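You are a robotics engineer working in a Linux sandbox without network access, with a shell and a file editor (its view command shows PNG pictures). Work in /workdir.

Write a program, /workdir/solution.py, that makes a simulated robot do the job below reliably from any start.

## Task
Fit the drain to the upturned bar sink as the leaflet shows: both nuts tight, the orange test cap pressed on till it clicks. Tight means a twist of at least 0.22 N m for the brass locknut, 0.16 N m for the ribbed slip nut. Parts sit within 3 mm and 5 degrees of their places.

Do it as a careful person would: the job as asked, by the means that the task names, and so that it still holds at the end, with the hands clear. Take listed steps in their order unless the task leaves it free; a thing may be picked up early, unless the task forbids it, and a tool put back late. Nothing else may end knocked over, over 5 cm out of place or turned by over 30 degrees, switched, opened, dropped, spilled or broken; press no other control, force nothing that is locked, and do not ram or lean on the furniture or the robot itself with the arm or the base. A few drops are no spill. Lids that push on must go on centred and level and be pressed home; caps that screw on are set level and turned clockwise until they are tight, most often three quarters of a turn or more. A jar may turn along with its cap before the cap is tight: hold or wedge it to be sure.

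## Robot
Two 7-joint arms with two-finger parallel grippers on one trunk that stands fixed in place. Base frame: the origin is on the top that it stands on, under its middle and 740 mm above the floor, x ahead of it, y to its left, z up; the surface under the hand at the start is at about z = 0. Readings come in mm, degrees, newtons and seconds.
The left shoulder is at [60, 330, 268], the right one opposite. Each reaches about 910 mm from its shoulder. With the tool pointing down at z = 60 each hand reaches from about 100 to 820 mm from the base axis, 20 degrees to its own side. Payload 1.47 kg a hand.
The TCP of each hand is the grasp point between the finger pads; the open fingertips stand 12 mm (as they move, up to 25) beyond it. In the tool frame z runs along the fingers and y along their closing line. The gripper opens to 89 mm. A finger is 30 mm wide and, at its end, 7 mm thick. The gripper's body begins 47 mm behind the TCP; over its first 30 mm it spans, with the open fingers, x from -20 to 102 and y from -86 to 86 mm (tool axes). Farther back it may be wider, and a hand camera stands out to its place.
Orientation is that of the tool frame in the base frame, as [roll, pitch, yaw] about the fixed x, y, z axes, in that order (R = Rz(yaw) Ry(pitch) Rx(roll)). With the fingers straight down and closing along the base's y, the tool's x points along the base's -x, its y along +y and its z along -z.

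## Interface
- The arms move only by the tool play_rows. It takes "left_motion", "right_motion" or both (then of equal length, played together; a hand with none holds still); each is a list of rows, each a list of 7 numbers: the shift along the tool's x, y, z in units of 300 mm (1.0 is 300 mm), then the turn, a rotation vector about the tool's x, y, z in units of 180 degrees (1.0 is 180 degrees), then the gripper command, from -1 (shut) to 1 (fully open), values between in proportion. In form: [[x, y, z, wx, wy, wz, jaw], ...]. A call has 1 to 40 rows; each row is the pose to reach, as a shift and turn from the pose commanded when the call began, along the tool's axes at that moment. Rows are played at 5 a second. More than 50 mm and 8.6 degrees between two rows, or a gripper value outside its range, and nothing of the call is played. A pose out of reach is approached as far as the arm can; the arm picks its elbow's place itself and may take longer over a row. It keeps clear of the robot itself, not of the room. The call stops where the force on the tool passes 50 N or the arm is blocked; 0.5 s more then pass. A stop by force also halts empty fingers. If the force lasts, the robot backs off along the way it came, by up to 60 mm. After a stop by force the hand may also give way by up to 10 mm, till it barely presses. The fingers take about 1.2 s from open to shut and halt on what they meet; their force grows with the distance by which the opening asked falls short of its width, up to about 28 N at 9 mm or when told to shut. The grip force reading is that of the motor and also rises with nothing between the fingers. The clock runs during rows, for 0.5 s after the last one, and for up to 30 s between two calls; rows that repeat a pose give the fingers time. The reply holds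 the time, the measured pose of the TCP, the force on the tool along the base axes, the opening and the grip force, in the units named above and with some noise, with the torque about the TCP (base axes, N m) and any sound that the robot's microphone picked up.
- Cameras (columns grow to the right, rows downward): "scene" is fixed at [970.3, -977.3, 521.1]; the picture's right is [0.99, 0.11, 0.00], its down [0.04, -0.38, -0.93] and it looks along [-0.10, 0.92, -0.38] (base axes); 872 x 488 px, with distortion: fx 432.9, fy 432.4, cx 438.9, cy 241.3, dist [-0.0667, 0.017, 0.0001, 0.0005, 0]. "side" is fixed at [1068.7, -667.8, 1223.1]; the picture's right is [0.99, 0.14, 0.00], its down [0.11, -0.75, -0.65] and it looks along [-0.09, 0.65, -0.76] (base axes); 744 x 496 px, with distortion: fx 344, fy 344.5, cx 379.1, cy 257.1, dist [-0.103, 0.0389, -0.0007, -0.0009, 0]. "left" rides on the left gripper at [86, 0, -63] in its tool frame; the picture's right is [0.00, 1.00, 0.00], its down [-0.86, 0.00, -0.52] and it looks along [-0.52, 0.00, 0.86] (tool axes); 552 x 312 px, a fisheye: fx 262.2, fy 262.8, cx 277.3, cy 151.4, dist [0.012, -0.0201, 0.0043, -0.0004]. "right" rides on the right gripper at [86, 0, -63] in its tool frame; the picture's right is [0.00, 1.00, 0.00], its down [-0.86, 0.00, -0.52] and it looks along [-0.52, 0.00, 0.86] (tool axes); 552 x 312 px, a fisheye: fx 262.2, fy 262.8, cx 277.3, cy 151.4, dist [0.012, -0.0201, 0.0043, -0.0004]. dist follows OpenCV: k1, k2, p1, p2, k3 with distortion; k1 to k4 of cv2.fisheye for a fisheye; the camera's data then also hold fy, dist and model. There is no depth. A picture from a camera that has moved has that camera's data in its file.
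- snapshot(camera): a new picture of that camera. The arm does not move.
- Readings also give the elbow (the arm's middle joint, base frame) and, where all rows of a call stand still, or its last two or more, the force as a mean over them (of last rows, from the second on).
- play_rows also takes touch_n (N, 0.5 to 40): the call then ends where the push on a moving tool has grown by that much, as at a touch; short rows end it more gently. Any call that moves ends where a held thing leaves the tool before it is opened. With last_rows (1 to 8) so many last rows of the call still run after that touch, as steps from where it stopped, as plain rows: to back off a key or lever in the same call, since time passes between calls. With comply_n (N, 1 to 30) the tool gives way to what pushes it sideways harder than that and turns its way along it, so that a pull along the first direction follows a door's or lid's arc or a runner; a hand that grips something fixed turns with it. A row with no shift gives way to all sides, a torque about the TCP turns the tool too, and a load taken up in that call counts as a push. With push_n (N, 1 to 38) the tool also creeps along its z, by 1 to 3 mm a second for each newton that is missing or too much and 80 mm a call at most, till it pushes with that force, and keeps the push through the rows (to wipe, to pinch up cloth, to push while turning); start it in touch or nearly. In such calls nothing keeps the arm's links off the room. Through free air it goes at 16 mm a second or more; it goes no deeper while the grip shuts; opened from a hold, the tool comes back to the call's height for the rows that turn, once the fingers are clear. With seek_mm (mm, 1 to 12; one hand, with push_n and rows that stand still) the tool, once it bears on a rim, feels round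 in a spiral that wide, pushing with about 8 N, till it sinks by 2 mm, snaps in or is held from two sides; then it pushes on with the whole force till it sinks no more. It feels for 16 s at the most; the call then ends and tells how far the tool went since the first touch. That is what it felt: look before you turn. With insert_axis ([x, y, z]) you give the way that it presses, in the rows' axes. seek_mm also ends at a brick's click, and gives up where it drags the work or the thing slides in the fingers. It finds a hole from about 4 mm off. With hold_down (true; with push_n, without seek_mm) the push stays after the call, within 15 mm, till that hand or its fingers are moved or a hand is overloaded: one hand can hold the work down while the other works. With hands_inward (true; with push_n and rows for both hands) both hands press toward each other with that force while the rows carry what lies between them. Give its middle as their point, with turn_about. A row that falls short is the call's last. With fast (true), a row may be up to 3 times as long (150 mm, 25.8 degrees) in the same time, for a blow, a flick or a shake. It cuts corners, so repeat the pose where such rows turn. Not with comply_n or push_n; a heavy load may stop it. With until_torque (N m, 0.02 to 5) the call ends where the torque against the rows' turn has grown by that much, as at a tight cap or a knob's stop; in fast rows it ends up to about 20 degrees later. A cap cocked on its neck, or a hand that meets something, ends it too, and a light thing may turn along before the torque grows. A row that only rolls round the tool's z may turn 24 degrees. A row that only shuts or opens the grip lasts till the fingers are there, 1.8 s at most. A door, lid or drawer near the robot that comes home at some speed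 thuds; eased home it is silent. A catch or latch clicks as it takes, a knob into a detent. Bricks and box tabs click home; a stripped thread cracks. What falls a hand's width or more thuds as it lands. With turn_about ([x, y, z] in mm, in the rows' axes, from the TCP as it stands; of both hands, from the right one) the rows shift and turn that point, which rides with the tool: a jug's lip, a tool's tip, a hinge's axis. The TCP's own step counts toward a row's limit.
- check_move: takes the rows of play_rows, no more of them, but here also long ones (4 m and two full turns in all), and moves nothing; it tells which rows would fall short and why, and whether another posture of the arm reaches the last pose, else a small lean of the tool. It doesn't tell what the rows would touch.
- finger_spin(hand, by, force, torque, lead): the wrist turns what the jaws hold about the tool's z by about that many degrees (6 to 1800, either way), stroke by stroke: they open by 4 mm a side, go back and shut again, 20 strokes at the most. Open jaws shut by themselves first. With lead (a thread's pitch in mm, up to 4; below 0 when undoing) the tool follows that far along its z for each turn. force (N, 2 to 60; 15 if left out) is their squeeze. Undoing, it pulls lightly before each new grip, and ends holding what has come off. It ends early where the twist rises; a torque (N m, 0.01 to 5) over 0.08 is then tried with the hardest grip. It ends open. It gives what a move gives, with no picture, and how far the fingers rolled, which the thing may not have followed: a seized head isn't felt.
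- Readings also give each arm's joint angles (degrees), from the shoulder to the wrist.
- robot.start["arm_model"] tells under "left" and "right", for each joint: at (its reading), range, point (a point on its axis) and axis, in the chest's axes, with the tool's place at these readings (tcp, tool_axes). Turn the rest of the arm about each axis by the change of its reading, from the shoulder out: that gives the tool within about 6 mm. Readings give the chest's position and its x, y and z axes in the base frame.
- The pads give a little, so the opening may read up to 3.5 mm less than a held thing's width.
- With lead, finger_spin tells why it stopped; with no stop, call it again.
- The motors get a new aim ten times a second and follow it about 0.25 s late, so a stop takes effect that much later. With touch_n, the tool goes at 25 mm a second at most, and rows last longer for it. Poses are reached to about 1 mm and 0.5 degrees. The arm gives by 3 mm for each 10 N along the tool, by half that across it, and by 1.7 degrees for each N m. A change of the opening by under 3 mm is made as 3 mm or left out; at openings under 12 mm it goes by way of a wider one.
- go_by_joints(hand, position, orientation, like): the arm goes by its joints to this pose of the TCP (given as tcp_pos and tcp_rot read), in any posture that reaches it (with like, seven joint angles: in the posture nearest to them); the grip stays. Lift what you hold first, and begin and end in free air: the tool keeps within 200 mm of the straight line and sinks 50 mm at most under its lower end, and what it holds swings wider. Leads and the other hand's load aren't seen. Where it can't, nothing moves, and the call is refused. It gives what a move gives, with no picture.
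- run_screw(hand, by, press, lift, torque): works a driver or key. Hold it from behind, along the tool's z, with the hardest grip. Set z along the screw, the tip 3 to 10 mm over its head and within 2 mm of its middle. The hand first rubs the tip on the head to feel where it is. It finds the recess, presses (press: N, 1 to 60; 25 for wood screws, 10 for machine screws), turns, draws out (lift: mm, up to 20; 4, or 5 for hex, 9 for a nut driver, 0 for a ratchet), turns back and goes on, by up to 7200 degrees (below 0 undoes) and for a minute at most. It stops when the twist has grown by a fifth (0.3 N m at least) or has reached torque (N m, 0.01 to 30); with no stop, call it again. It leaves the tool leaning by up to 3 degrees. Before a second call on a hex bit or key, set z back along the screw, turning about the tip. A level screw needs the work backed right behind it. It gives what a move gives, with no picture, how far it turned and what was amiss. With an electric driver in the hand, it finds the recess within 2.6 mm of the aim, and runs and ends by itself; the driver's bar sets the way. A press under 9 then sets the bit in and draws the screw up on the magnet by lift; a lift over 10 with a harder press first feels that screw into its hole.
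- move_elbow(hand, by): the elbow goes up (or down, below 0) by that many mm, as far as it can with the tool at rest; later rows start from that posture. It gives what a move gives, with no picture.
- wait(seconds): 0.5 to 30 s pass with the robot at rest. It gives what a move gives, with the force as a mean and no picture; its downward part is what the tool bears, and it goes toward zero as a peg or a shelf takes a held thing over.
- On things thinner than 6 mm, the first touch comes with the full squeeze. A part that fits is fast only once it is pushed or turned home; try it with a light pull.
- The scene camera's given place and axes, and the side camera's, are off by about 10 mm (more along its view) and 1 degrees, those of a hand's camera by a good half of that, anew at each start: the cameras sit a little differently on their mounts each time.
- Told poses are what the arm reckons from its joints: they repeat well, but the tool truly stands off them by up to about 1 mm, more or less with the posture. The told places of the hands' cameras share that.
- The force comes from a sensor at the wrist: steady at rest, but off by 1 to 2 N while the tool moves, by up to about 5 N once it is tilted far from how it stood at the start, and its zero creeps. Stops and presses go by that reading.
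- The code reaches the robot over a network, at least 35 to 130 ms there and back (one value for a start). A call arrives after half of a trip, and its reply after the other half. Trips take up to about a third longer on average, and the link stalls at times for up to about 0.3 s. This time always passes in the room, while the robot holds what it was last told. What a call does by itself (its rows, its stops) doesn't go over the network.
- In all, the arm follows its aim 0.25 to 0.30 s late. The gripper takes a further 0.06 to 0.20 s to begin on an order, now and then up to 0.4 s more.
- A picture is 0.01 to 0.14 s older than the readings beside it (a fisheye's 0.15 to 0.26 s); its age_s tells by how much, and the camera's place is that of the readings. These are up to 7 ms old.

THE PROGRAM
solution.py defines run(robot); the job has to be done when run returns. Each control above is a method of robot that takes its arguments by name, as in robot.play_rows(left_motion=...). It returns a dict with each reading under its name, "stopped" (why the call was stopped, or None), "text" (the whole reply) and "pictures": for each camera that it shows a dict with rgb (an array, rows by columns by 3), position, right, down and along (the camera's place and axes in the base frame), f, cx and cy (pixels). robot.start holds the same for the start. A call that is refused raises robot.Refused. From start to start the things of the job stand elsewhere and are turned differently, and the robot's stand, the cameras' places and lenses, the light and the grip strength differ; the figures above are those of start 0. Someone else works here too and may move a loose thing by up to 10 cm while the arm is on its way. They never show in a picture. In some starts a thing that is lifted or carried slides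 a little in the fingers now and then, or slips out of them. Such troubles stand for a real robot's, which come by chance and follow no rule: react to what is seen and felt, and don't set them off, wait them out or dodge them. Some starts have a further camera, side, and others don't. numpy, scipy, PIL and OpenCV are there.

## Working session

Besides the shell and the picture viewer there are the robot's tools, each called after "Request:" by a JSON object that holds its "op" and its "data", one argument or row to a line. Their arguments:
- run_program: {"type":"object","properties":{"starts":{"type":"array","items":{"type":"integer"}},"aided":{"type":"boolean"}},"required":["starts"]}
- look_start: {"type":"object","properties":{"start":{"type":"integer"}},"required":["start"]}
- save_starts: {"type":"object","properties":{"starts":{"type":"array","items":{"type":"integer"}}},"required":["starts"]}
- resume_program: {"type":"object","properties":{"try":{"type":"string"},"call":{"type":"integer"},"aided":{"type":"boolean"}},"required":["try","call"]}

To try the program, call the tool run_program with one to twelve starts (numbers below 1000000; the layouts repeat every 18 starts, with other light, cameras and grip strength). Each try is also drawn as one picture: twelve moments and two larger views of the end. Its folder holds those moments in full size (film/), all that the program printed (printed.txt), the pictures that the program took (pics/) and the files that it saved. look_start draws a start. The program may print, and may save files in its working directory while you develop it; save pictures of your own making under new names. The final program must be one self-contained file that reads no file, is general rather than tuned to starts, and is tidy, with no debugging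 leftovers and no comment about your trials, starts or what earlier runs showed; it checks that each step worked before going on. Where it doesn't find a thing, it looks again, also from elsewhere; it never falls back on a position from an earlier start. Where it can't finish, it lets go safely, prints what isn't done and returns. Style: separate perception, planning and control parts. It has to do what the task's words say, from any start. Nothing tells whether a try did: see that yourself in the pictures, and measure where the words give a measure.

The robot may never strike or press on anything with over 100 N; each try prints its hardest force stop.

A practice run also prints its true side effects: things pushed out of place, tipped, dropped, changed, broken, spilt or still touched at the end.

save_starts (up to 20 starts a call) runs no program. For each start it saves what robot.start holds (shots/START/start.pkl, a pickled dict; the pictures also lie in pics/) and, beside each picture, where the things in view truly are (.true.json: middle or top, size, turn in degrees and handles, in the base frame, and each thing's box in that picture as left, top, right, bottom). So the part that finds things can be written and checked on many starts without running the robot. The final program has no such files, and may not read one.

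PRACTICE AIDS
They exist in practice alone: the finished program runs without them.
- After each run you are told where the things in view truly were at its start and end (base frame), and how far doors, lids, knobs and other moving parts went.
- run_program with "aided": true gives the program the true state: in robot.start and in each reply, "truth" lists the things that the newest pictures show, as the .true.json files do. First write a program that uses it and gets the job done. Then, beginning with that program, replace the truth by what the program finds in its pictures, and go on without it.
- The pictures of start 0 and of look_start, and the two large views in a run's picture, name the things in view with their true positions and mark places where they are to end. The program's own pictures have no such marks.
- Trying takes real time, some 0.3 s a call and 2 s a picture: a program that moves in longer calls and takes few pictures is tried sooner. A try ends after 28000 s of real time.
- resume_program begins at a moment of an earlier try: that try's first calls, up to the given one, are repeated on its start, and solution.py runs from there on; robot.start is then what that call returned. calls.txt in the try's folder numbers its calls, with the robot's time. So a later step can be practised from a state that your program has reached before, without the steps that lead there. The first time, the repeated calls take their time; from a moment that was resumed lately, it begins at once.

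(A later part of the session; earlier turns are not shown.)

Request:
{"op": "run_program", "data": {
  "starts": [132,133,134,135,136,137,138,139,140,141,142,143],
  "aided": true
}}

```text
start 132: the program ran to its end; ended at 983 s after 634 calls; force stops 0; side effects: none; picture: runs/061_start132/film.png
truly, at the start (base frame, mm): upturned bar sink middle [479.0, 42.0, 70.0], turned 86.0 degrees; rubber gasket middle [589.0, -205.0, 23.0], turned 98.0 degrees; friction ring middle [519.0, -285.0, 22.0], turned 98.0 degrees; tailpiece washer middle [503.0, 228.0, 6.0], turned 54.0 degrees; flanged tailpiece middle [557.0, 467.0, 38.0], turned 13.0 degrees; brass locknut middle [431.0, -227.0, 27.0], turned 98.0 degrees; ribbed slip nut middle [350.0, 413.0, 9.0], turned 178.0 degrees; test cap middle [528.0, 395.0, 19.0], turned 75.0 degrees; leaflet middle [187.0, -16.0, 133.0], turned 91.0 degrees
truly, at the end (base frame, mm): upturned bar sink middle [478.0, 43.0, 70.0], turned 84.0 degrees; rubber gasket middle [478.0, 44.0, 102.0], turned 177.0 degrees; friction ring middle [479.0, 44.0, 105.0], turned 175.0 degrees; tailpiece washer middle [478.0, 44.0, 141.0], turned -39.0 degrees; flanged tailpiece middle [478.0, 44.0, 180.0], turned 100.0 degrees; brass locknut middle [478.0, 43.0, 111.0], turned -166.0 degrees; ribbed slip nut middle [478.0, 43.0, 140.0], turned 168.0 degrees; test cap middle [478.0, 44.0, 212.0], turned 74.0 degrees; pipe board middle [490.0, 360.0, 15.0], turned 90.0 degrees; ring board middle [515.0, -251.0, 11.0], turned 98.0 degrees
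#34 Setback: the spigot was not found.
done 7/7, 60 pictures, cpu 95s, wall 1797s

start 133: the program ran to its end; ended at 928 s after 595 calls; force stops 0; side effects: none; picture: runs/061_start133/film.png
truly, at the start (base frame, mm): upturned bar sink middle [516.0, 10.0, 70.0], turned 91.0 degrees; rubber gasket middle [569.0, -235.0, 23.0], turned 101.0 degrees; friction ring middle [504.0, -319.0, 22.0], turned 101.0 degrees; tailpiece washer middle [349.0, 229.0, 6.0], turned 169.0 degrees; flanged tailpiece middle [426.0, 484.0, 17.0], turned 168.0 degrees; brass locknut middle [412.0, -266.0, 27.0], turned 101.0 degrees; ribbed slip nut middle [606.0, 268.0, 13.0], turned 97.0 degrees; test cap middle [632.0, 356.0, 10.0], turned 92.0 degrees; leaflet middle [212.0, -57.0, 133.0], turned 84.0 degrees; ring board middle [498.0, -285.0, 11.0], turned 101.0 degrees
truly, at the end (base frame, mm): upturned bar sink middle [512.0, 8.0, 70.0], turned 88.0 degrees; rubber gasket middle [512.0, 9.0, 102.0], turned 179.0 degrees; friction ring middle [512.0, 8.0, 105.0], turned 176.0 degrees; tailpiece washer middle [512.0, 8.0, 141.0], turned 43.0 degrees; flanged tailpiece middle [512.0, 8.0, 180.0], turned 43.0 degrees; brass locknut middle [512.0, 8.0, 111.0], turned -162.0 degrees; ribbed slip nut middle [512.0, 8.0, 140.0], turned -48.0 degrees; test cap middle [512.0, 8.0, 212.0], turned 127.0 degrees; pipe board middle [490.0, 360.0, 15.0], turned 90.0 degrees; ring board middle [497.0, -285.0, 11.0], turned 101.0 degrees
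done 7/7, 52 pictures, cpu 89s, wall 1865s

start 134: the program ran to its end; ended at 1040 s after 674 calls; force stops 0; side effects: none; picture: runs/061_start134/film.png
truly, at the start (base frame, mm): upturned bar sink middle [498.0, 78.0, 70.0], turned -107.0 degrees; rubber gasket middle [569.0, -175.0, 23.0], turned 87.0 degrees; friction ring middle [485.0, -240.0, 22.0], turned 87.0 degrees; tailpiece washer middle [496.0, 395.0, 15.0], turned -85.0 degrees; flanged tailpiece middle [350.0, 403.0, 17.0], turned 85.0 degrees; brass locknut middle [410.0, -166.0, 27.0], turned 87.0 degrees; ribbed slip nut middle [349.0, 296.0, 9.0], turned -27.0 degrees; test cap middle [632.0, 343.0, 10.0], turned -113.0 degrees; leaflet middle [215.0, -10.0, 133.0], turned 90.0 degrees; pipe board middle [490.0, 360.0, 15.0], turned 90.0 degrees; ring board middle [487.0, -205.0, 11.0], turned 87.0 degrees
truly, at the end (base frame, mm): upturned bar sink middle [498.0, 78.0, 70.0], turned -107.0 degrees; rubber gasket middle [498.0, 78.0, 102.0], turned -174.0 degrees; friction ring middle [498.0, 79.0, 105.0], turned -180.0 degrees; tailpiece washer middle [499.0, 78.0, 141.0], turned -131.0 degrees; flanged tailpiece middle [492.0, 304.0, 27.0], turned 132.0 degrees; brass locknut middle [498.0, 78.0, 111.0], turned 157.0 degrees; ribbed slip nut middle [349.0, 296.0, 9.0], turned -27.0 degrees; test cap middle [632.0, 343.0, 10.0], turned -113.0 degrees; pipe board middle [490.0, 360.0, 15.0], turned 90.0 degrees
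#294 Setback: the fingers did not close on the tailpiece washer.
#300 Setback: the tailpiece washer is no longer where it was.
#394 Setback: the left arm was stopped: stopped (left hand): the held thing left the tool; the commanded pose is now the measured one.
#394 Setback: the tailpiece is not in the hand.
#409 Setback: no safe way there was found.
#450 Setback: no safe way there was found.
#464 Setback: no safe way there was found.
#476 Setback: no safe way there was found.
#515 Setback: no safe way there was found.
#527 Setback: no safe way there was found.
#541 Setback: no safe way there was found.
#580 Setback: no safe way there was found.
#594 Setback: no safe way there was found.
#609 Setback: no safe way there was found.
#645 Setback: no safe way there was found.
#658 Setback: no safe way there was found.
#670 Stopped: no safe way there was found. Not done: tailpiece, slip nut, test cap.
done 4/7, 87 pictures, cpu 221s, wall 1609s

start 135: the program ran to its end; ended at 1045 s after 742 calls; force stops 0; side effects: none; picture: runs/061_start135/film.png
truly, at the start (base frame, mm): upturned bar sink middle [497.0, 30.0, 70.0], turned 165.0 degrees; rubber gasket middle [579.0, -245.0, 23.0], turned 108.0 degrees; friction ring middle [525.0, -336.0, 22.0], turned 108.0 degrees; tailpiece washer middle [624.0, 468.0, 6.0], turned -16.0 degrees; flanged tailpiece middle [393.0, 527.0, 17.0], turned 24.0 degrees; brass locknut middle [427.0, -295.0, 27.0], turned 108.0 degrees; ribbed slip nut middle [529.0, 482.0, 18.0], turned -94.0 degrees; test cap middle [494.0, 262.0, 10.0], turned -30.0 degrees; ring board middle [514.0, -303.0, 11.0], turned 108.0 degrees; leaflet middle [197.0, -42.0, 133.0], turned 87.0 degrees
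truly, at the end (base frame, mm): upturned bar sink middle [496.0, 30.0, 70.0], turned 164.0 degrees; rubber gasket middle [496.0, 30.0, 102.0], turned -170.0 degrees; friction ring middle [495.0, 30.0, 105.0], turned -166.0 degrees; tailpiece washer middle [496.0, 30.0, 141.0], turned -66.0 degrees; flanged tailpiece middle [496.0, 31.0, 180.0], turned -165.0 degrees; brass locknut middle [496.0, 30.0, 111.0], turned -179.0 degrees; ribbed slip nut middle [496.0, 30.0, 140.0], turned -172.0 degrees; test cap middle [496.0, 31.0, 212.0], turned -79.0 degrees; pipe board middle [509.0, 399.0, 15.0], turned 94.0 degrees; ring board middle [514.0, -303.0, 11.0], turned 108.0 degrees
done 7/7, 51 pictures, cpu 87s, wall 2129s

start 136: the program ran to its end; ended at 975 s after 628 calls; force stops 0; side effects: none; picture: runs/061_start136/film.png
truly, at the start (base frame, mm): upturned bar sink middle [476.0, 30.0, 70.0], turned 104.0 degrees; rubber gasket middle [590.0, -233.0, 23.0], turned 103.0 degrees; friction ring middle [528.0, -319.0, 22.0], turned 103.0 degrees; tailpiece washer middle [376.0, 274.0, 6.0], turned 117.0 degrees; flanged tailpiece middle [419.0, 507.0, 18.0], turned 3.0 degrees; brass locknut middle [434.0, -269.0, 27.0], turned 103.0 degrees; ribbed slip nut middle [623.0, 234.0, 9.0], turned 1.0 degrees; test cap middle [554.0, 492.0, 10.0], turned -22.0 degrees; leaflet middle [170.0, -30.0, 133.0], turned 87.0 degrees; ring board middle [520.0, -285.0, 11.0], turned 103.0 degrees; pipe board middle [490.0, 360.0, 15.0], turned 90.0 degrees
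truly, at the end (base frame, mm): upturned bar sink middle [475.0, 32.0, 70.0], turned 99.0 degrees; rubber gasket middle [475.0, 33.0, 102.0], turned 175.0 degrees; friction ring middle [475.0, 32.0, 105.0], turned 169.0 degrees; tailpiece washer middle [476.0, 33.0, 141.0], turned -16.0 degrees; flanged tailpiece middle [476.0, 32.0, 180.0], turned 80.0 degrees; brass locknut middle [475.0, 32.0, 111.0], turned -167.0 degrees; ribbed slip nut middle [475.0, 32.0, 140.0], turned -54.0 degrees; test cap middle [476.0, 32.0, 212.0], turned -130.0 degrees; pipe board middle [490.0, 360.0, 15.0], turned 90.0 degrees; ring board middle [520.0, -285.0, 11.0], turned 103.0 degrees
done 7/7, 55 pictures, cpu 102s, wall 1819s

start 137: the program ran to its end; ended at 975 s after 607 calls; force stops 0; side effects: none; picture: runs/061_start137/film.png
truly, at the start (base frame, mm): upturned bar sink middle [491.0, 17.0, 70.0], turned 74.0 degrees; rubber gasket middle [629.0, -254.0, 23.0], turned 90.0 degrees; friction ring middle [550.0, -324.0, 22.0], turned 90.0 degrees; tailpiece washer middle [543.0, 307.0, 15.0], turned 160.0 degrees; flanged tailpiece middle [440.0, 341.0, 47.0], turned 84.0 degrees; brass locknut middle [469.0, -255.0, 27.0], turned 90.0 degrees; ribbed slip nut middle [533.0, 378.0, 18.0], turned -106.0 degrees; test cap middle [364.0, 303.0, 16.0], turned 105.0 degrees; leaflet middle [193.0, -4.0, 133.0], turned 85.0 degrees; ring board middle [549.0, -289.0, 11.0], turned 90.0 degrees; pipe board middle [486.0, 321.0, 15.0], turned 68.0 degrees
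truly, at the end (base frame, mm): upturned bar sink middle [490.0, 15.0, 70.0], turned 71.0 degrees; rubber gasket middle [489.0, 15.0, 102.0], turned 175.0 degrees; friction ring middle [489.0, 15.0, 105.0], turned 177.0 degrees; tailpiece washer middle [490.0, 16.0, 141.0], turned 105.0 degrees; flanged tailpiece middle [490.0, 16.0, 180.0], turned 30.0 degrees; brass locknut middle [490.0, 15.0, 111.0], turned -160.0 degrees; ribbed slip nut middle [490.0, 15.0, 140.0], turned 171.0 degrees; test cap middle [490.0, 16.0, 212.0], turned 71.0 degrees; ring board middle [549.0, -289.0, 11.0], turned 90.0 degrees; pipe board middle [486.0, 321.0, 15.0], turned 68.0 degrees
#171 Setback: the rubber gasket is hung up.
done 7/7, 56 pictures, cpu 98s, wall 1736s

start 138: the program ran to its end; ended at 945 s after 605 calls; force stops 0; side effects: none; picture: runs/061_start138/film.png
truly, at the start (base frame, mm): upturned bar sink middle [514.0, 72.0, 70.0], turned 99.0 degrees; rubber gasket middle [623.0, -174.0, 23.0], turned 87.0 degrees; friction ring middle [539.0, -240.0, 22.0], turned 87.0 degrees; tailpiece washer middle [402.0, 423.0, 15.0], turned -179.0 degrees; flanged tailpiece middle [627.0, 347.0, 38.0], turned -101.0 degrees; brass locknut middle [463.0, -166.0, 27.0], turned 87.0 degrees; ribbed slip nut middle [481.0, 550.0, 14.0], turned -145.0 degrees; test cap middle [406.0, 276.0, 10.0], turned -4.0 degrees; leaflet middle [182.0, 42.0, 133.0], turned 91.0 degrees
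truly, at the end (base frame, mm): upturned bar sink middle [516.0, 76.0, 70.0], turned 98.0 degrees; rubber gasket middle [516.0, 75.0, 102.0], turned 50.0 degrees; friction ring middle [517.0, 77.0, 105.0], turned -3.0 degrees; tailpiece washer middle [516.0, 76.0, 141.0], turned 106.0 degrees; flanged tailpiece middle [515.0, 76.0, 180.0], turned 140.0 degrees; brass locknut middle [516.0, 76.0, 111.0], turned 151.0 degrees; ribbed slip nut middle [516.0, 76.0, 140.0], turned -119.0 degrees; test cap middle [515.0, 76.0, 212.0], turned -63.0 degrees; pipe board middle [467.0, 443.0, 15.0], turned 105.0 degrees
done 7/7, 52 pictures, cpu 101s, wall 1820s

start 139: the program ran to its end; ended at 999 s after 589 calls; force stops 0; side effects: none; picture: runs/061_start139/film.png
truly, at the start (base frame, mm): upturned bar sink middle [498.0, 9.0, 70.0], turned 12.0 degrees; rubber gasket middle [618.0, -266.0, 23.0], turned 77.0 degrees; friction ring middle [525.0, -316.0, 22.0], turned 77.0 degrees; tailpiece washer middle [621.0, 299.0, 17.0], turned 88.0 degrees; flanged tailpiece middle [370.0, 237.0, 38.0], turned -126.0 degrees; brass locknut middle [462.0, -230.0, 27.0], turned 77.0 degrees; ribbed slip nut middle [388.0, 424.0, 9.0], turned -25.0 degrees; test cap middle [634.0, 405.0, 19.0], turned -55.0 degrees; leaflet middle [194.0, 67.0, 133.0], turned 88.0 degrees; ring board middle [532.0, -282.0, 11.0], turned 77.0 degrees
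truly, at the end (base frame, mm): upturned bar sink middle [495.0, 8.0, 70.0], turned 11.0 degrees; rubber gasket middle [495.0, 8.0, 102.0], turned 163.0 degrees; friction ring middle [495.0, 8.0, 105.0], turned 178.0 degrees; tailpiece washer middle [496.0, 8.0, 141.0], turned -13.0 degrees; flanged tailpiece middle [496.0, 7.0, 180.0], turned -121.0 degrees; brass locknut middle [495.0, 8.0, 111.0], turned 157.0 degrees; ribbed slip nut middle [495.0, 8.0, 140.0], turned -34.0 degrees; test cap middle [496.0, 7.0, 212.0], turned 41.0 degrees; pipe board middle [548.0, 358.0, 15.0], turned 99.0 degrees; ring board middle [532.0, -282.0, 11.0], turned 77.0 degrees
CONTACT 367 ['the left upper arm leant on something, up to 17 N', 'stopped in row 3 (left hand): the arm was blocked (upper arm on something outside); the commanded pose is now the measured one']
#367 Setback: the left arm was stopped: stopped in row 3 (left hand): the arm was blocked (upper arm on something outside); the commanded pose is now the measured one.
CONTACT 374 ['the left upper arm leant on something, up to 49 N', 'stopped (left hand): the arm was blocked (upper arm on something outside); the commanded pose is now the measured one']
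#374 Setback: the left arm was stopped: stopped (left hand): the arm was blocked (upper arm on something outside); the commanded pose is now the measured one.
done 7/7, 49 pictures, cpu 101s, wall 1806s

start 140: the program ran to its end; ended at 970 s after 615 calls; force stops 0; side effects: none; picture: runs/061_start140/film.png
truly, at the start (base frame, mm): upturned bar sink middle [481.0, 107.0, 70.0], turned 160.0 degrees; rubber gasket middle [604.0, -225.0, 23.0], turned 86.0 degrees; friction ring middle [519.0, -289.0, 22.0], turned 86.0 degrees; tailpiece washer middle [349.0, 469.0, 6.0], turned -74.0 degrees; flanged tailpiece middle [439.0, 374.0, 47.0], turned 6.0 degrees; brass locknut middle [444.0, -213.0, 27.0], turned 86.0 degrees; ribbed slip nut middle [631.0, 447.0, 9.0], turned -114.0 degrees; test cap middle [484.0, 522.0, 10.0], turned -1.0 degrees; leaflet middle [175.0, 33.0, 133.0], turned 87.0 degrees; ring board middle [521.0, -254.0, 11.0], turned 86.0 degrees; pipe board middle [488.0, 403.0, 15.0], turned 89.0 degrees
truly, at the end (base frame, mm): upturned bar sink middle [482.0, 105.0, 70.0], turned 158.0 degrees; rubber gasket middle [482.0, 104.0, 102.0], turned 24.0 degrees; friction ring middle [483.0, 105.0, 105.0], turned 176.0 degrees; tailpiece washer middle [482.0, 106.0, 141.0], turned -165.0 degrees; flanged tailpiece middle [483.0, 105.0, 180.0], turned -37.0 degrees; brass locknut middle [482.0, 105.0, 111.0], turned 155.0 degrees; ribbed slip nut middle [482.0, 105.0, 140.0], turned 112.0 degrees; test cap middle [483.0, 105.0, 212.0], turned -90.0 degrees; pipe board middle [488.0, 403.0, 15.0], turned 89.0 degrees; ring board middle [521.0, -254.0, 11.0], turned 86.0 degrees
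done 7/7, 51 pictures, cpu 112s, wall 1795s

start 141: the program ran to its end; ended at 1352 s after 870 calls; force stops 0; side effects: none; picture: runs/061_start141/film.png
truly, at the start (base frame, mm): upturned bar sink middle [472.0, 13.0, 70.0], turned -79.0 degrees; rubber gasket middle [600.0, -234.0, 23.0], turned 95.0 degrees; friction ring middle [527.0, -310.0, 22.0], turned 95.0 degrees; tailpiece washer middle [626.0, 371.0, 6.0], turned -102.0 degrees; flanged tailpiece middle [627.0, 492.0, 38.0], turned 129.0 degrees; brass locknut middle [441.0, -248.0, 27.0], turned 95.0 degrees; ribbed slip nut middle [493.0, 491.0, 9.0], turned -45.0 degrees; test cap middle [370.0, 394.0, 19.0], turned -139.0 degrees; leaflet middle [181.0, -12.0, 133.0], turned 96.0 degrees; ring board middle [524.0, -275.0, 11.0], turned 95.0 degrees; pipe board middle [462.0, 332.0, 15.0], turned 93.0 degrees
truly, at the end (base frame, mm): upturned bar sink middle [471.0, 10.0, 70.0], turned -82.0 degrees; rubber gasket middle [470.0, 9.0, 102.0], turned 170.0 degrees; friction ring middle [471.0, 10.0, 105.0], turned 176.0 degrees; tailpiece washer middle [472.0, 10.0, 141.0], turned -168.0 degrees; flanged tailpiece middle [471.0, 10.0, 180.0], turned -168.0 degrees; brass locknut middle [471.0, 10.0, 111.0], turned -162.0 degrees; ribbed slip nut middle [471.0, 10.0, 140.0], turned -61.0 degrees; test cap middle [471.0, 10.0, 212.0], turned -105.0 degrees; pipe board middle [462.0, 332.0, 15.0], turned 93.0 degrees; ring board middle [523.0, -275.0, 11.0], turned 95.0 degrees
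#421 Setback: the fingers did not close on the slip nut.
#429 Setback: the slip nut is no longer where it was.
#618 Setback: the slip nut did not go on.
done 7/7, 68 pictures, cpu 125s, wall 2294s

start 142: the program ran to its end; ended at 949 s after 590 calls; force stops 0; side effects: none; picture: runs/061_start142/film.png
truly, at the start (base frame, mm): upturned bar sink middle [490.0, 89.0, 70.0], turned 9.0 degrees; rubber gasket middle [616.0, -184.0, 23.0], turned 91.0 degrees; friction ring middle [537.0, -256.0, 22.0], turned 91.0 degrees; tailpiece washer middle [523.0, 548.0, 6.0], turned -24.0 degrees; flanged tailpiece middle [531.0, 281.0, 38.0], turned -12.0 degrees; brass locknut middle [456.0, -188.0, 27.0], turned 91.0 degrees; ribbed slip nut middle [629.0, 502.0, 9.0], turned 59.0 degrees; test cap middle [368.0, 297.0, 10.0], turned 109.0 degrees; leaflet middle [200.0, -9.0, 133.0], turned 96.0 degrees; ring board middle [536.0, -221.0, 11.0], turned 91.0 degrees
truly, at the end (base frame, mm): upturned bar sink middle [491.0, 88.0, 70.0], turned 7.0 degrees; rubber gasket middle [490.0, 88.0, 102.0], turned -178.0 degrees; friction ring middle [490.0, 88.0, 105.0], turned -1.0 degrees; tailpiece washer middle [491.0, 89.0, 141.0], turned -114.0 degrees; flanged tailpiece middle [491.0, 89.0, 180.0], turned -87.0 degrees; brass locknut middle [491.0, 88.0, 111.0], turned 157.0 degrees; ribbed slip nut middle [491.0, 88.0, 140.0], turned 165.0 degrees; test cap middle [491.0, 89.0, 212.0], turned 34.0 degrees; pipe board middle [490.0, 410.0, 15.0], turned 90.0 degrees
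done 7/7, 53 pictures, cpu 93s, wall 1937s

start 143: the program ran to its end; ended at 901 s after 550 calls; force stops 0; side effects: none; picture: runs/061_start143/film.png
truly, at the start (base frame, mm): upturned bar sink middle [438.0, 35.0, 70.0], turned 48.0 degrees; rubber gasket middle [331.0, -248.0, 23.0], turned 31.0 degrees; friction ring middle [230.0, -216.0, 22.0], turned 31.0 degrees; tailpiece washer middle [674.0, 416.0, 11.0], turned -107.0 degrees; flanged tailpiece middle [702.0, 100.0, 38.0], turned 13.0 degrees; brass locknut middle [248.0, -111.0, 27.0], turned 31.0 degrees; ribbed slip nut middle [588.0, 155.0, 9.0], turned 46.0 degrees; test cap middle [714.0, 367.0, 19.0], turned -145.0 degrees; leaflet middle [277.0, 303.0, 133.0], turned 49.0 degrees; ring board middle [260.0, -197.0, 11.0], turned 31.0 degrees
truly, at the end (base frame, mm): upturned bar sink middle [435.0, 35.0, 70.0], turned 45.0 degrees; rubber gasket middle [435.0, 34.0, 102.0], turned -179.0 degrees; friction ring middle [435.0, 35.0, 105.0], turned -13.0 degrees; tailpiece washer middle [436.0, 34.0, 141.0], turned 153.0 degrees; flanged tailpiece middle [435.0, 34.0, 180.0], turned 11.0 degrees; brass locknut middle [435.0, 35.0, 111.0], turned 153.0 degrees; ribbed slip nut middle [435.0, 35.0, 140.0], turned -26.0 degrees; test cap middle [435.0, 34.0, 212.0], turned 155.0 degrees; pipe board middle [690.0, 288.0, 15.0], turned 46.0 degrees; leaflet middle [277.0, 303.0, 133.0], turned 49.0 degrees
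CONTACT 276 ['the left upper arm leant on something, up to 25 N', 'stopped (left hand): the arm was blocked; the commanded pose is now the measured one']
#276 Setback: the left arm was stopped: stopped (left hand): the arm was blocked; the commanded pose is now the measured one.
CONTACT 277 ['the left forearm leant on something, up to 35 N']
CONTACT 278 ['the left forearm leant on something, up to 43 N', 'stopped (left hand): the arm was blocked (forearm on something outside); the commanded pose is now the measured one']
#278 Setback: the left arm was stopped: stopped (left hand): the arm was blocked (forearm on something outside); the commanded pose is now the measured one.
CONTACT 279 ['the left forearm leant on something, up to 5 N']
done 7/7, 52 pictures, cpu 99s, wall 1643s
```

```bash
cd /workdir; cat src/e_plan.py src/h_mover.py
```

```text
class Setback(Exception):
    """A step did not work out; it may be tried again."""


class NoWay(Setback):
    """No safe way was found to make a move, and it was not made."""


def leaflet_face(leaflet):
    """Frame at the middle of the leaflet's top edge: y along that edge, z down the slope."""
    down = unit(vec(LEAFLET_FRONT - LEAFLET_BACK, 0, -LEAFLET_HEIGHT))
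    return Pose(vec(LEAFLET_BACK, 0, LEAFLET_HEIGHT), frame_on(down)).carried_by(leaflet)


@dataclass
class Cell:
    """What has been seen of the workplace."""
    bench: Pose = None    # front left corner of the top; x points out at the front
    leaflet: Pose = None  # middle of its footprint; x points the way it faces
    sink: Pose = None     # middle of the spigot's top
    board: Pose = None    # middle of the footprint of the board with the two pegs
    loose: dict = field(default_factory=dict)
    fitted: dict = field(default_factory=dict)
    let_go: set = field(default_factory=set)  # parts that have left a hand, and so may lie any way up
    unhooked: bool = False
    rail_passed: bool = False

    def stack(self):
        """The spigot and what is on it, as (shape, pose), lowest first."""
        return [(SPIGOT, self.sink)] + [(part.shape, pose) for part, pose in self.fitted.items()]

    def stack_top(self):
        return max(pose.centre[2] + shape.high for shape, pose in self.stack())

    def centre_on_stack(self, part, height):
        yaw = bearing(self.fitted.get(part, self.sink).axes[:, 0])
        self.fitted[part] = Pose(at_height(self.sink.centre, height), turn(UP, yaw))

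    def rests_well(self, part):
        """Whether the part lies level round the spigot, no higher than it does when let go there."""
        pose = self.fitted[part]
        return part.seat - 2.8 < pose.centre[2] < part.rest + 2.8 and pose.tilt < 6 and gap_xy(pose.centre, self.sink.centre) < 3

    def lies_on_top(self, part):
        """Whether a ring has not got round the spigot but lies on its top."""
        pose = self.fitted[part]
        return pose.centre[2] + part.shape.radius * np.hypot(*pose.axis[:2]) > SPIGOT_TOP and gap_xy(pose.centre, self.sink.centre) > 3

    def is_seated(self, part):
        return self.rests_well(part) and self.fitted[part].centre[2] < part.seat + 2.8

    def rail(self, rise=0.0):
        """The rod that stands out from the stud behind the bench; with `rise`, also the air above it."""
        return Block(self.bench.place(vec(-700, -330, 458 + rise / 2)), vec(0, 190, rise / 2), self.bench.axes, 10.0)

    def room_blocks(self):
        blocks = [Block.capsule((-30, 0, 80), (-175, 0, 700), 32)]
        if self.bench is not None:
            stud = Block(self.bench.place(vec(-690, 342, 500)), vec(50, 490, 1000), self.bench.axes)
            lamp = Block(self.bench.place(vec(-1085, -328, 400)), vec(90, 120, 400), self.bench.axes)
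            blocks += [self.rail(300.0 * self.rail_passed), stud, lamp]
        return blocks

    def leaflet_blocks(self):
        if self.leaflet is None:
            return [Block(vec(200, 15, 0), vec(100, 285, LEAFLET_HEIGHT + 5))]
        face, length = leaflet_face(self.leaflet), np.hypot(LEAFLET_FRONT - LEAFLET_BACK, LEAFLET_HEIGHT)
        return [Block(face.place(vec(0, 0, length / 2)), vec(3, LEAFLET_HALF, length / 2), face.axes),
                Block(face.centre, vec(0, LEAFLET_HALF, 0), face.axes, 15.0),
                Block(self.leaflet.place(vec(-35, 0, 50)), vec(60, LEAFLET_HALF, 50), self.leaflet.axes)]

    def bowl(self, margin=0.0):
        half = vec(BOWL_HALF - 20, BOWL_HALF - 20, BOWL_TOP - 20)
        return Block(at_height(self.sink.centre, 0), half, self.sink.axes, 20.0 + margin)

    def screens(self):
        """The big things that hide the bench top."""
        return [self.rim(10), self.bowl(), *self.leaflet_blocks()]

    def solid_blocks(self, leaflet=True):
        """What the arms keep off at all times. The hand works close to bench and bowl, so these are drawn small."""
        work = [] if self.sink is None else [Block(vec(0, 0, -20), vec(2000, 2000, 10)), self.bowl(-10)]
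        return self.room_blocks() + work + (self.leaflet_blocks() if leaflet else [])

    def part_blocks(self, but=None):
        pegs = [] if self.board is None else [Block(self.board.place(peg), PEG_HALF, cylinder=True) for peg in PEGS]
        return pegs + [part.shape.bounds(pose) for part, pose in self.loose.items() if part != but]

    def board_blocks(self):
        return [] if self.board is None else [Block(self.board.centre, BOARD_HALF, self.board.axes)]

    def beyond_board(self, point):
        """The level step from the nearest point of the board to this one."""
        if self.board is None:
            return np.zeros(3)
        local = self.board.local(at_height(point, 0))
        return self.board.axes @ (local - np.clip(local, -BOARD_HALF, BOARD_HALF))

    def tops(self):
        """The bench and the board on it, which loose parts lie on."""
        return [Block(vec(0, 0, -50), vec(2000, 2000, 50)), *self.board_blocks()]

    def rim(self, height):
        return Block(at_height(self.sink.centre, 0), vec(RIM_HALF, RIM_HALF, height), self.sink.axes)

    def is_free(self, points, margin):
        """Whether the points lie on the bare bench top, this far from its edges and from all that stands on it."""
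        local = self.bench.local(points)[..., :2]
        on_bench = np.all((local < -2 * margin) & (local > 2 * margin - vec(BENCH_DEPTH, BENCH_WIDTH)))
        blocks = [self.rim(BOWL_TOP), *self.board_blocks(), *self.part_blocks(), *self.leaflet_blocks()]
        return on_bench and all(block.distance(points).min() > margin for block in blocks)

    def move_sink(self, pose):
        self.fitted = {part: at.within(self.sink).carried_by(pose) for part, at in self.fitted.items()}
        self.sink = pose

    def air_blocks(self):
        """What is kept clear of on the way from one place to another."""
        if self.sink is None:
            return [Block(np.zeros(3), vec(2000, 2000, 150))]
        column = Block.capsule(at_height(self.sink.centre, 0), at_height(self.sink.centre, self.stack_top() - 20), 30)
        return [Block(np.zeros(3), vec(2000, 2000, 45)), self.bowl(15), column] + self.part_blocks()


def hand_gap(tool, opening, blocks):
    """Smallest gap between the hand, with the fingers this far open, and the blocks."""
    centres, radii = finger_balls(opening)
    for a, b, radius in HAND_CAPSULES:
        balls = balls_along(a, b, radius)
        centres, radii = np.vstack([centres, balls]), np.append(radii, [radius] * len(balls))
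    return min((block.distance(tool.place(centres)) - radii).min() for block in blocks)


@dataclass
class Option:
    """One way to do a step: the first pose is reached through free air, the others by straight moves."""
    cost: float
    poses: list
    scope: float = 0.0  # of a grasp: mm that the hand may stop short; of a wrench: degrees in a stroke


@dataclass
class Plan:
    cost: float
    arm: object
    posture: np.ndarray
    option: Option


def surcharged(plans, surcharge):
    """Reorders plans that come best first, by what each makes the following step cost; endless costs drop out."""
    waiting = []
    for plan in plans:
        while waiting and waiting[-1].cost <= plan.cost:
            yield waiting.pop()
        plan.cost += surcharge(plan.arm, plan.option)
        waiting = sorted(waiting + [plan] * bool(plan.cost < np.inf), key=lambda plan: -plan.cost)
    yield from reversed(waiting)


class Planner:
    """Chooses arm, posture and route so that nothing but the fingers comes near anything."""
    SAFE_GAP, GOOD_GAP = 12.0, 40.0

    def __init__(self, cell, arms):
        self.cell, self.arms = cell, arms

    def other(self, arm):
        return next(other for other in self.arms if other is not arm)

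    def blocks_for(self, arm, leaflet=True):
        other = self.other(arm)
        return self.cell.solid_blocks(leaflet) + other.kin.blocks(other.posture)

    @staticmethod
    def gaps_along(arm, postures, poses, blocks):
        """For each posture at the first pose: the arm's least gap on straight moves through the rest."""
        trail, good = arm.kin.trail(postures, poses)
        return np.where(good, arm.kin.least_gaps(trail, blocks), -100.0)

    def rate(self, arm, option, blocks, in_room):
        """The best posture for an option, as a plan, or None."""
        kin, other = arm.kin, self.other(arm)
        if not all(kin.may_reach(pose) for pose in option.poses):
            return None
        postures = kin.postures_for(option.poses[0])
        if len(postures):
            postures = postures[(kin.clearance(postures, blocks) > self.SAFE_GAP) & in_room(postures)]
        if not len(postures):
            return None
        trail, good = kin.trail(postures, option.poses)
        gaps = kin.least_gaps(trail, blocks)
        good &= gaps > self.SAFE_GAP
        if not good.any():
            return None
        postures, trail, gaps = postures[good], trail[:, good], gaps[good]
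        ways = np.linspace(arm.posture, postures, 10)[1:-1]
        way_gaps = kin.clearance(ways.reshape(-1, 7), blocks).reshape(len(ways), -1).min(axis=0)
        costs = (option.cost + 0.6 * np.maximum(self.GOOD_GAP - gaps, 0) + np.clip(15 - way_gaps, 0, 30)
                 + 1.2 * np.maximum(self.GOOD_GAP - kin.least_gaps(trail, self.cell.room_blocks()), 0)
                 + np.clip(30 - kin.least_gaps(trail, other.kin.blocks(other.posture)[:11]), 0, 60)
                 + 0.1 * np.maximum(50 - postures[:, 3], 0) + 0.03 * np.abs(postures[:, 4])
                 + np.abs(postures - arm.posture) @ vec(0.03, 0.03, 0.02, 0.0, 0.02, 0.0, 0.01)
                 + 0.15 * np.maximum(np.abs(postures - arm.posture)[:, :3] - 100, 0).sum(axis=1))
        return Plan(costs.min(), arm, postures[np.argmin(costs)], option)

    def elbow_swing(self, arm, poses):
        """Postures that take the elbow away, with the tool at rest, where straight moves would bring it near the rod."""
        kin, rod, blocks, poses = arm.kin, [self.cell.rail()], self.blocks_for(arm), [arm.tool, *poses]
        now = self.gaps_along(arm, arm.posture[None], poses, rod)[0]
        if now > self.SAFE_GAP + 4 or now == -100.0:
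            return []
        best, least = (now + 4, []), min(self.SAFE_GAP, self.gaps_along(arm, arm.posture[None], poses, blocks)[0] - 1)
        for way in (-1, 1):
            swing = kin.swings(arm.posture, way)
            free = np.logical_and.accumulate((kin.clearance(swing, blocks, fingers=False) > least) & kin.in_range(swing))
            free &= self.gaps_along(arm, swing, poses, blocks) > least
            gains = np.where(free, np.minimum(self.gaps_along(arm, swing, poses, rod), 32) - np.arange(len(swing)), -100.0)
            best = max(best, (gains.max(), swing[1:np.argmax(gains) + 1]), key=lambda found: found[0])
        return best[1]

    def plans(self, options, arms, leaflet=True, keep_off=()):
        """Yields workable plans, the best first. An arm that is in the way is expected to make room."""
        blocks, found = self.cell.solid_blocks(leaflet) + list(keep_off), []
        fixed = self.cell.room_blocks() + self.cell.leaflet_blocks()
        rooms = [arm.kin.shoulder_room(arm.posture, fixed) for arm in arms]
        for option in sorted(options, key=lambda option: option.cost):
            while found and found[-1].cost < option.cost + 3.0:
                yield found.pop()
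            rated = [self.rate(arm, option, blocks + [self.other(arm).kin.column], room) for arm, room in zip(arms, rooms)]
            found = sorted(found + [plan for plan in rated if plan], key=lambda plan: -plan.cost)
        yield from reversed(found)

    def least_cost(self, options, arms):
        return next((plan.cost for plan in self.plans(options, arms)), np.inf)

    def route(self, arm, posture):
        blocks = self.blocks_for(arm) + self.cell.air_blocks()
        for margin, tries in ((30, 150), (20, 400), (12, 800), (7, 1500)):
            route = find_route(arm.kin, arm.posture, posture, blocks, margin, tries)
            if route:
                return route
        raise NoWay("no route was found")


class Mover:
    """Carries out plans: whole-arm journeys, and short straight moves that are checked beforehand."""

    def __init__(self, robot, cell):
        readings = dict(robot.start)
        self.cell, self.arms = cell, [Arm(robot, readings, name, self.mind_the_rod) for name in ("right", "left")]
        self.right, self.left = self.arms
        self.planner = Planner(cell, self.arms)

    def look(self, arm):
        other = self.planner.other(arm)
        return arm.look(other.kin.blocks(other.posture, 0.0))

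    def start(self, options, arms, leaflet=True, surcharge=None, staying=None):
        """Bring one of the arms to the first pose of the best option that works out; returns that plan.

        The other arm makes room, unless it is `staying` or still hooked over the rod.
        """
        staying = staying if self.cell.unhooked else self.left
        plans = self.planner.plans(options, arms, leaflet, keep_off=staying.kin.blocks(staying.posture) if staying else ())
        for plan in itertools.islice(surcharged(plans, surcharge) if surcharge else plans, 8):
            if (staying or self.make_room(plan)) and self.travel(plan.arm, plan.posture):
                self.mind_the_rod(plan.arm, plan.option.poses)
                if self.is_clear(plan.arm, plan.option.poses, leaflet):
                    return plan
        raise NoWay("no safe way there was found")

    def start_right_handed(self, options):
        """The same for long work, which is left to the arm by the rod only where the other cannot do it."""
        with suppress(NoWay):
            return self.start(options, [self.right])
        return self.start(options, [self.left])

    def mind_the_rod(self, arm, poses):
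        """The arm picks its elbow's place itself and may have let it creep towards the rod: swing it back."""
        if arm is self.left and self.cell.unhooked:
            with suppress(NoWay):
                for posture in self.planner.elbow_swing(arm, poses):
                    arm.go_by_joints(posture, arm.aim)

    def is_clear(self, arm, poses, leaflet=True):
        blocks, posture = self.planner.blocks_for(arm, leaflet), arm.posture[None]
        now = arm.kin.clearance(posture, blocks, fingers=False)[0]
        return self.planner.gaps_along(arm, posture, [arm.tool, *poses], blocks)[0] > min(6.0, now - 2.0)

    def move_clear(self, arm, goals):
        """Move straight to the first of the goals that the arm has room for, if there is one."""
        for goal in goals:
            if self.is_clear(arm, [goal]):
                return arm.move(goal)

    def travel(self, arm, posture):
        """Go by joints along a planned route; it is planned anew where the arm strays from it."""
        with suppress(NoWay):
            for _ in range(3):
                if all(self.follow_leg(arm, waypoint) for waypoint in self.planner.route(arm, posture)):
                    return True
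        return False

    def follow_leg(self, arm, waypoint):
        """Go in steps short enough to leave the arm no choice of way; whether it kept to them."""
        start = arm.posture
        narrow = arm.kin.gaps(joint_line(start, waypoint), self.cell.room_blocks())[:, :-1].min() < 50
        count = int(np.abs(waypoint - start).max() / (25 if narrow else 42)) + 1
        for posture in np.linspace(start, waypoint, count + 1)[1:]:
            arm.go_by_joints(posture)
            if np.abs(arm.posture - posture).max() > 12:
                return False
        return True

    def make_room(self, plan):
        """Send the other arm away if it is near where this plan leads; whether it is then out of the way."""
        arm, other = plan.arm, self.planner.other(plan.arm)

        def gap():
            return self.planner.gaps_along(arm, plan.posture[None], plan.option.poses, other.kin.blocks(other.posture))[0]

        near = min(np.linalg.norm(pose.centre - other.tool.centre) for pose in plan.option.poses) < 250
        way = arm.kin.clearance(joint_line(arm.posture, plan.posture), other.kin.blocks(other.posture)).min()
        if near or way < 35 or gap() < 35:
            self.park(other, arm.kin.blocks(plan.posture))
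        return gap() > self.planner.SAFE_GAP

    def park(self, arm, keep_off=()):
        """Put an arm away to its own side."""
        side = np.sign(arm.kin.shoulder[1])
        options = [Option(0.2 * abs(angle - 30), [Pose(at_height(arm.kin.shoulder + reach * heading(side * angle), 300), pointing_down(side * angle))])
                   for angle, reach in itertools.product((30, 10, 50, -10, -25), (480, 560))]
        return any(self.travel(arm, plan.posture) for plan in itertools.islice(self.planner.plans(options, [arm], keep_off=keep_off), 3))

    def withdraw(self, arm):
        """Take the hand out from among the things into free air."""
        blocks = self.cell.air_blocks()
        for _ in range(8):
            if arm.kin.clearance(arm.posture[None], blocks)[0] <= 12:
                self.move_clear(arm, [arm.aim.raised(30), arm.aim.drawn_back(30)])

    def unhook(self):
        """Bring the left elbow round the rod. Its shoulder would sweep the leaflet, so the right hand holds that aside."""
        cell, left = self.cell, self.left
        if is_hooked(cell, left.kin, left.posture):
            route, home = unhooking(left.posture), cell.leaflet
            shift = leaflet_shift(cell, left.kin, route)
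            if shift.any():
                self.pinch_leaflet(shift)
                self.slide_leaflet(shift)
            try:
                for posture in widen(left.kin, route, self.planner.blocks_for(left) + cell.air_blocks())[2::2]:
                    left.go_by_joints(posture)
            finally:
                if shift.any():
                    self.slide_leaflet(home.centre - cell.leaflet.centre)
                    self.right.grip(PINCH_OPENING)
                    self.right.move(self.right.aim.drawn_back(90))
        cell.unhooked = True
        cell.rail_passed = left.kin.clearance(left.posture[None], [cell.rail(300.0)])[0] > 20

    def pinch_leaflet(self, shift):
        right = self.right
        poses = self.start(pinch_options(self.cell.leaflet, shift), [right], leaflet=False).option.poses
        right.grip(PINCH_OPENING)
        if not right.feel(poses[1], step=5.0, force=5.0):
            right.grip(0.0)
        if not 1.0 < right.opening < 8.0:
            right.grip(PINCH_OPENING)
            right.move(poses[0])
            raise Setback("the fingers did not get hold of the leaflet's edge")

    def slide_leaflet(self, shift):
        self.right.shift(shift, step=8.0)
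        self.cell.leaflet = Pose(self.cell.leaflet.centre + shift, self.cell.leaflet.axes)
```

```bash
cd /workdir; cat dev/calls.py; python dev/calls.py 061_start139 360 378 left q; grep "^#3[5-7][0-9] " runs/061_start139/log.txt | cut -c1-190; python dev/calls.py 061_start143 270 284 left q;  grep "^#2[678][0-9] " runs/061_start143/log.txt | cut -c1-190
```

```text
# calls.py RUN FROM TO hand
import sys,pickle,numpy as np
np.set_printoptions(precision=1,suppress=True,linewidth=200)
f=open(f'/workdir/runs/{sys.argv[1]}/calls.pkl','rb'); a,b=int(sys.argv[2]),int(sys.argv[3]); h=sys.argv[4]
while True:
    try: n,name,k,r=pickle.load(f)
    except EOFError: break
    if a<=n<=b and name!='snapshot':
        m=k.get(h+'_motion')
        print(n,name[:5],len(m) if m else '','%.1fs'%r['time'],r[h+'_tcp_pos'],'w',r[h+'_width'],'g',r[h+'_finger_force'],'F',r[h+'_ft_force'],np.round(r[h+'_joint angles']).astype(int) if len(sys.argv)>5 else '',[l[:60] for l in r['text'].split('\n') if l.startswith(('heard','stopped'))] or '')
360 play_ 1 577.1s [400.8, 434.1, 76.0] w 65.2 g 0.1 F [-0.4, 0.4, 0.4] [-126   -7  107  141   14   50    9] 
361 play_ 1 578.0s [400.7, 434.2, 75.9] w 65.2 g 0.0 F [-0.4, 0.4, 0.4] [-126   -7  107  141   14   50    9] 
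362 play_ 1 578.9s [399.7, 433.0, 75.8] w 65.2 g 0.0 F [-0.2, 0.4, 0.4] [-124   -6  106  141   12   49   10] 
363 play_ 1 579.8s [401.0, 433.2, 74.9] w 65.2 g 0.1 F [-0.5, 0.6, 0.6] [-126   -7  107  141   14   50    8] 
364 play_ 17 584.0s [391.9, 427.0, 26.1] w 65.2 g 0.0 F [-0.4, 0.4, 0.5] [-136  -17  119  143   29   44   -3] 
365 play_ 1 585.9s [391.8, 427.0, 26.1] w 50.8 g 22.1 F [-0.3, 0.4, 0.8] [-136  -17  119  143   29   44   -3] 
366 play_ 4 587.4s [391.5, 427.3, 51.5] w 50.8 g 21.6 F [-0.7, 0.6, 0.5] [-128  -11  111  143   21   46    4] 
367 play_ 3 588.9s [400.8, 434.1, 96.0] w 50.8 g 21.7 F [-0.5, 0.2, 0.3] [-122    3  103  140    1   52   18] ['stopped in row 3 (left hand): the arm was blocked (upper arm']
368 play_  590.0s [400.9, 434.1, 95.9] w 50.8 g 21.7 F [-0.6, 0.3, 0.4] [-122    3  103  140    2   52   18] 
369 go_by  593.2s [400.9, 433.9, 95.9] w 50.8 g 21.9 F [-0.7, 0.2, 0.4] [-122    3  103  140    2   52   18] 
370 go_by  594.7s [400.9, 433.7, 95.8] w 50.8 g 21.2 F [-0.7, 0.3, 0.5] [-122    3  103  140    2   52   18] 
371 go_by  596.0s [400.8, 433.9, 95.7] w 50.8 g 21.6 F [-0.6, 0.3, 0.4] [-122    3  103  140    2   52   18] 
372 go_by  597.2s [400.8, 433.9, 95.7] w 50.8 g 21.8 F [-0.6, 0.2, 0.5] [-122    3  103  140    2   52   18] 
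373 go_by  598.9s [401.0, 433.7, 95.7] w 50.8 g 21.3 F [-0.6, 0.4, 0.5] [-122    3  103  140    2   52   18] 
374 go_by  601.0s [413.8, 433.9, 93.0] w 50.8 g 21.6 F [-0.9, -0.1, 0.5] [-120   -8  101  138   14   53    9] ['stopped (left hand): the arm was blocked (upper arm on somet']
375 go_by  604.1s [509.0, 328.6, 162.5] w 50.8 g 21.4 F [-0.8, 0.5, 0.5] [-124  -12  120  120   15   63   24] 
376 go_by  605.3s [546.3, 179.3, 229.8] w 50.8 g 21.7 F [-0.7, 0.9, 0.6] [-123  -16  133  101   17   74   38] 
377 go_by  606.8s [520.9, 29.5, 300.6] w 50.8 g 21.5 F [-0.2, 0.3, 0.4] [-127  -18  151   84   17   84   53] 
378 go_by  608.6s [499.1, 9.8, 303.7] w 50.8 g 21.7 F [-0.7, 0.4, 0.4] [-130  -19  156   81   18   88   55] 
#350 p37 558s sight_stack [496.4   7.8 140. ] t0.0 y13 s=0.60| err [-0.6 -1.2  0. ] t0 y12.0 
#350 p37 558s sight_on_stack tailpiece [496.4   7.8 179.9] t0.2 y7 s=1.55| err [-1.6 -1.2 -0.1] t0 y-120.0 
#350 p37 558s >> Fitted: tailpiece.
#352 p37 567s start left c25/23 q[-144  -16  120  120   18   75    6] [395.2 421.3  29.4] t157.6 y39 [3s]
#355 p38 569s sight_again slip nut [389.3 424.4   9.1] t0.0 y-0 s=1.44| err [1.3 0.4 0.1] t0 y-25.0 
#355 p38 569s look_closer [389.3 424.4   9.1] t0.0 y-0 
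#355 p38 569s nearby_grasp opt c11 [392.2 426.7  26.7] t168.0 y38 
#359 p39 575s sight_again slip nut [389.2 425.    9.1] t0.0 y0 s=1.45| err [1.2 1.  0.1] t0 y-25.0 
#359 p39 575s look_closer [389.3 424.8   9.1] t0.0 y0 
#359 p39 575s nearby_grasp opt c11 [392.2 427.1  26.7] t168.0 y38 
#364 p39 584s feel False left [391.9 427.   26.1] F[-0.4  0.4  0.5] w65.2 short 0.4 
#367 p39 589s rodgap 1 play_rows [-122.    3.  103.  140.    1.   52.   18.]
#367 p39 589s    stopped play_rows stopped in row 3 (left hand): the arm was blocked (upper arm on something outside); the commanded pose is now the measured one
#367 p39 589s    text play_rows ['the left upper arm leant on something, up to 17 N', 'stopped in row 3 (left hand): the arm was blocked (upper arm on something outside); the commanded pose 
#367 p39 589s >> Setback: the left arm was stopped: stopped in row 3 (left hand): the arm was blocked (upper arm on something outside); the commanded pose is now the measured one.
#373 p39 599s park True right 
#374 p39 601s    stopped go_by_joints stopped (left hand): the arm was blocked (upper arm on something outside); the commanded pose is now the measured one
#374 p39 601s    text go_by_joints ['the left upper arm leant on something, up to 49 N', 'stopped (left hand): the arm was blocked (upper arm on something outside); the commanded pose is now
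#374 p39 601s >> Setback: the left arm was stopped: stopped (left hand): the arm was blocked (upper arm on something outside); the commanded pose is now the measured one.
#378 p39 609s start left c5/0 q[-137  -18  166   81   15   87   57] [499.3   9.6 180.6] t167.9 y30 
270 play_ 3 407.1s [677.1, 439.0, 81.1] w 52.9 g 0.1 F [0.2, -0.1, 0.1] [ 142  -51 -146   75  -10   67  144] 
271 play_ 1 408.0s [678.8, 439.0, 81.1] w 52.9 g 0.0 F [0.1, -0.3, 0.1] [ 142  -51 -146   74  -10   68  144] 
272 play_ 1 408.9s [677.5, 438.3, 81.5] w 52.9 g 0.1 F [0.1, 0.0, 0.1] [ 142  -51 -146   75  -10   67  143] 
273 play_ 1 409.7s [677.6, 438.3, 80.1] w 52.9 g 0.1 F [0.1, 0.0, 0.1] [ 142  -51 -146   75  -10   67  143] 
274 wait  410.9s [677.6, 438.3, 80.3] w 52.9 g 0.0 F [0.1, 0.0, 0.0] [ 142  -51 -146   75  -10   67  143] 
276 go_by  416.1s [667.9, 443.5, 114.3] w 52.9 g 0.0 F [0.1, -0.3, 0.1] [ 146  -46 -148   76  -16   71  142] ['stopped (left hand): the arm was blocked; the commanded pose']
277 play_ 2 417.2s [670.3, 442.5, 137.9] w 52.9 g 0.1 F [0.1, -0.3, 0.0] [ 146  -46 -147   72  -16   76  141] 
278 go_by  420.8s [670.4, 441.1, 138.0] w 52.9 g 0.0 F [0.2, -0.2, 0.0] [ 146  -46 -147   72  -16   76  141] ['stopped (left hand): the arm was blocked (forearm on somethi']
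279 go_by  425.4s [678.4, 285.4, 220.5] w 52.9 g 0.0 F [-0.1, -0.4, -0.1] [ 149  -40 -132   74  -18   77  124] 
280 go_by  426.6s [635.9, 135.4, 307.0] w 52.9 g 0.0 F [-0.1, -0.1, 0.0] [ 153  -35 -118   76  -21   78  105] 
281 go_by  427.6s [597.3, 69.7, 350.2] w 52.9 g 0.0 F [0.0, -0.2, 0.2] [ 154  -32 -110   78  -22   79   96] 
282 go_by  429.3s [593.2, 86.9, 378.2] w 52.9 g 0.0 F [-0.2, 0.0, 0.3] [ 150  -26 -110   79  -20   78   92] 
283 go_by  430.6s [586.2, 136.6, 440.0] w 52.9 g 0.1 F [-0.3, 0.2, 0.1] [124 -15 -97  85  -6  73  80] 
284 go_by  431.9s [592.4, 168.6, 443.9] w 52.9 g 0.1 F [-0.6, 0.0, 0.3] [105 -10 -85  90   0  68  71] 
#266 p27 401s rodgap 10 go_by_joints [ 141.  -56. -143.   57.   -7.   83.  127.]
#266 p27 401s start left c117/25 q[ 143  -55 -147   56   -4   84  125] [677.5 418.8  36. ] t154.9 y141 [3s]
#267 p27 403s rodgap 13 play_rows [ 141.  -56. -143.   56.   -7.   84.  127.]
#269 p28 404s sight_again tailpiece washer [674.2 416.5  11.5] t24.8 y-5 s=1.21| err [0.2 0.5 0.5] t27 y-107.0 
#269 p28 404s look_closer [674.2 416.5  11.4] t24.5 y-6 
#269 p28 404s nearby_grasp opt c26 [675.4 423.5  33.5] t162.1 y153 
#270 p28 407s rodgap 13 play_rows [ 142.  -51. -146.   75.  -10.   67.  144.]
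#271 p28 408s rodgap 14 play_rows [ 142.  -51. -146.   74.  -10.   68.  144.]
#272 p28 409s rodgap 12 play_rows [ 142.  -51. -146.   75.  -10.   67.  143.]
#273 p28 410s rodgap 13 play_rows [ 142.  -51. -146.   75.  -10.   67.  143.]
#275 p29 411s sight_again tailpiece washer [673.3 416.4  11.7] t26.2 y-6 s=1.22| err [-0.7  0.4  0.7] t27 y-107.0 
#275 p29 411s look_closer [673.6 416.6  11.6] t26.0 y-4 
#275 p29 411s nearby_grasp None 
#276 p29 416s rodgap -5 go_by_joints [ 146.  -46. -148.   76.  -16.   71.  142.]
#276 p29 416s    stopped go_by_joints stopped (left hand): the arm was blocked; the commanded pose is now the measured one
#276 p29 416s    text go_by_joints ['the left upper arm leant on something, up to 25 N', 'stopped (left hand): the arm was blocked; the commanded pose is now the measured one']
#276 p29 416s >> Setback: the left arm was stopped: stopped (left hand): the arm was blocked; the commanded pose is now the measured one.
#277 p29 417s rodgap -3 play_rows [ 146.  -46. -147.   72.  -16.   76.  141.]
#277 p29 417s    text play_rows ['the left forearm leant on something, up to 35 N']
#278 p29 421s rodgap -3 go_by_joints [ 146.  -46. -147.   72.  -16.   76.  141.]
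#278 p29 421s    stopped go_by_joints stopped (left hand): the arm was blocked (forearm on something outside); the commanded pose is now the measured one
#278 p29 421s    text go_by_joints ['the left forearm leant on something, up to 43 N', 'stopped (left hand): the arm was blocked (forearm on something outside); the commanded pose is now the
#278 p29 421s >> Setback: the left arm was stopped: stopped (left hand): the arm was blocked (forearm on something outside); the commanded pose is now the measured one.
#279 p29 425s rodgap 7 go_by_joints [ 149.  -40. -132.   74.  -18.   77.  124.]
#279 p29 425s    text go_by_joints ['the left forearm leant on something, up to 5 N']
#287 p29 436s start left c87/27 q[ 29  31 -52 106  52  54  27] [667.6 421.4  33.9] t161.1 y74 
#289 p30 437s sight_again tailpiece washer [675.4 415.5  11.6] t25.6 y-6 s=1.24| err [ 1.4 -0.5  0.6] t27 y-107.0 
#289 p30 437s look_closer [675.4 415.5  11.6] t25.6 y-6 
#289 p30 437s nearby_grasp opt c28 [670.1 420.3  33.7] t162.0 y74 
```

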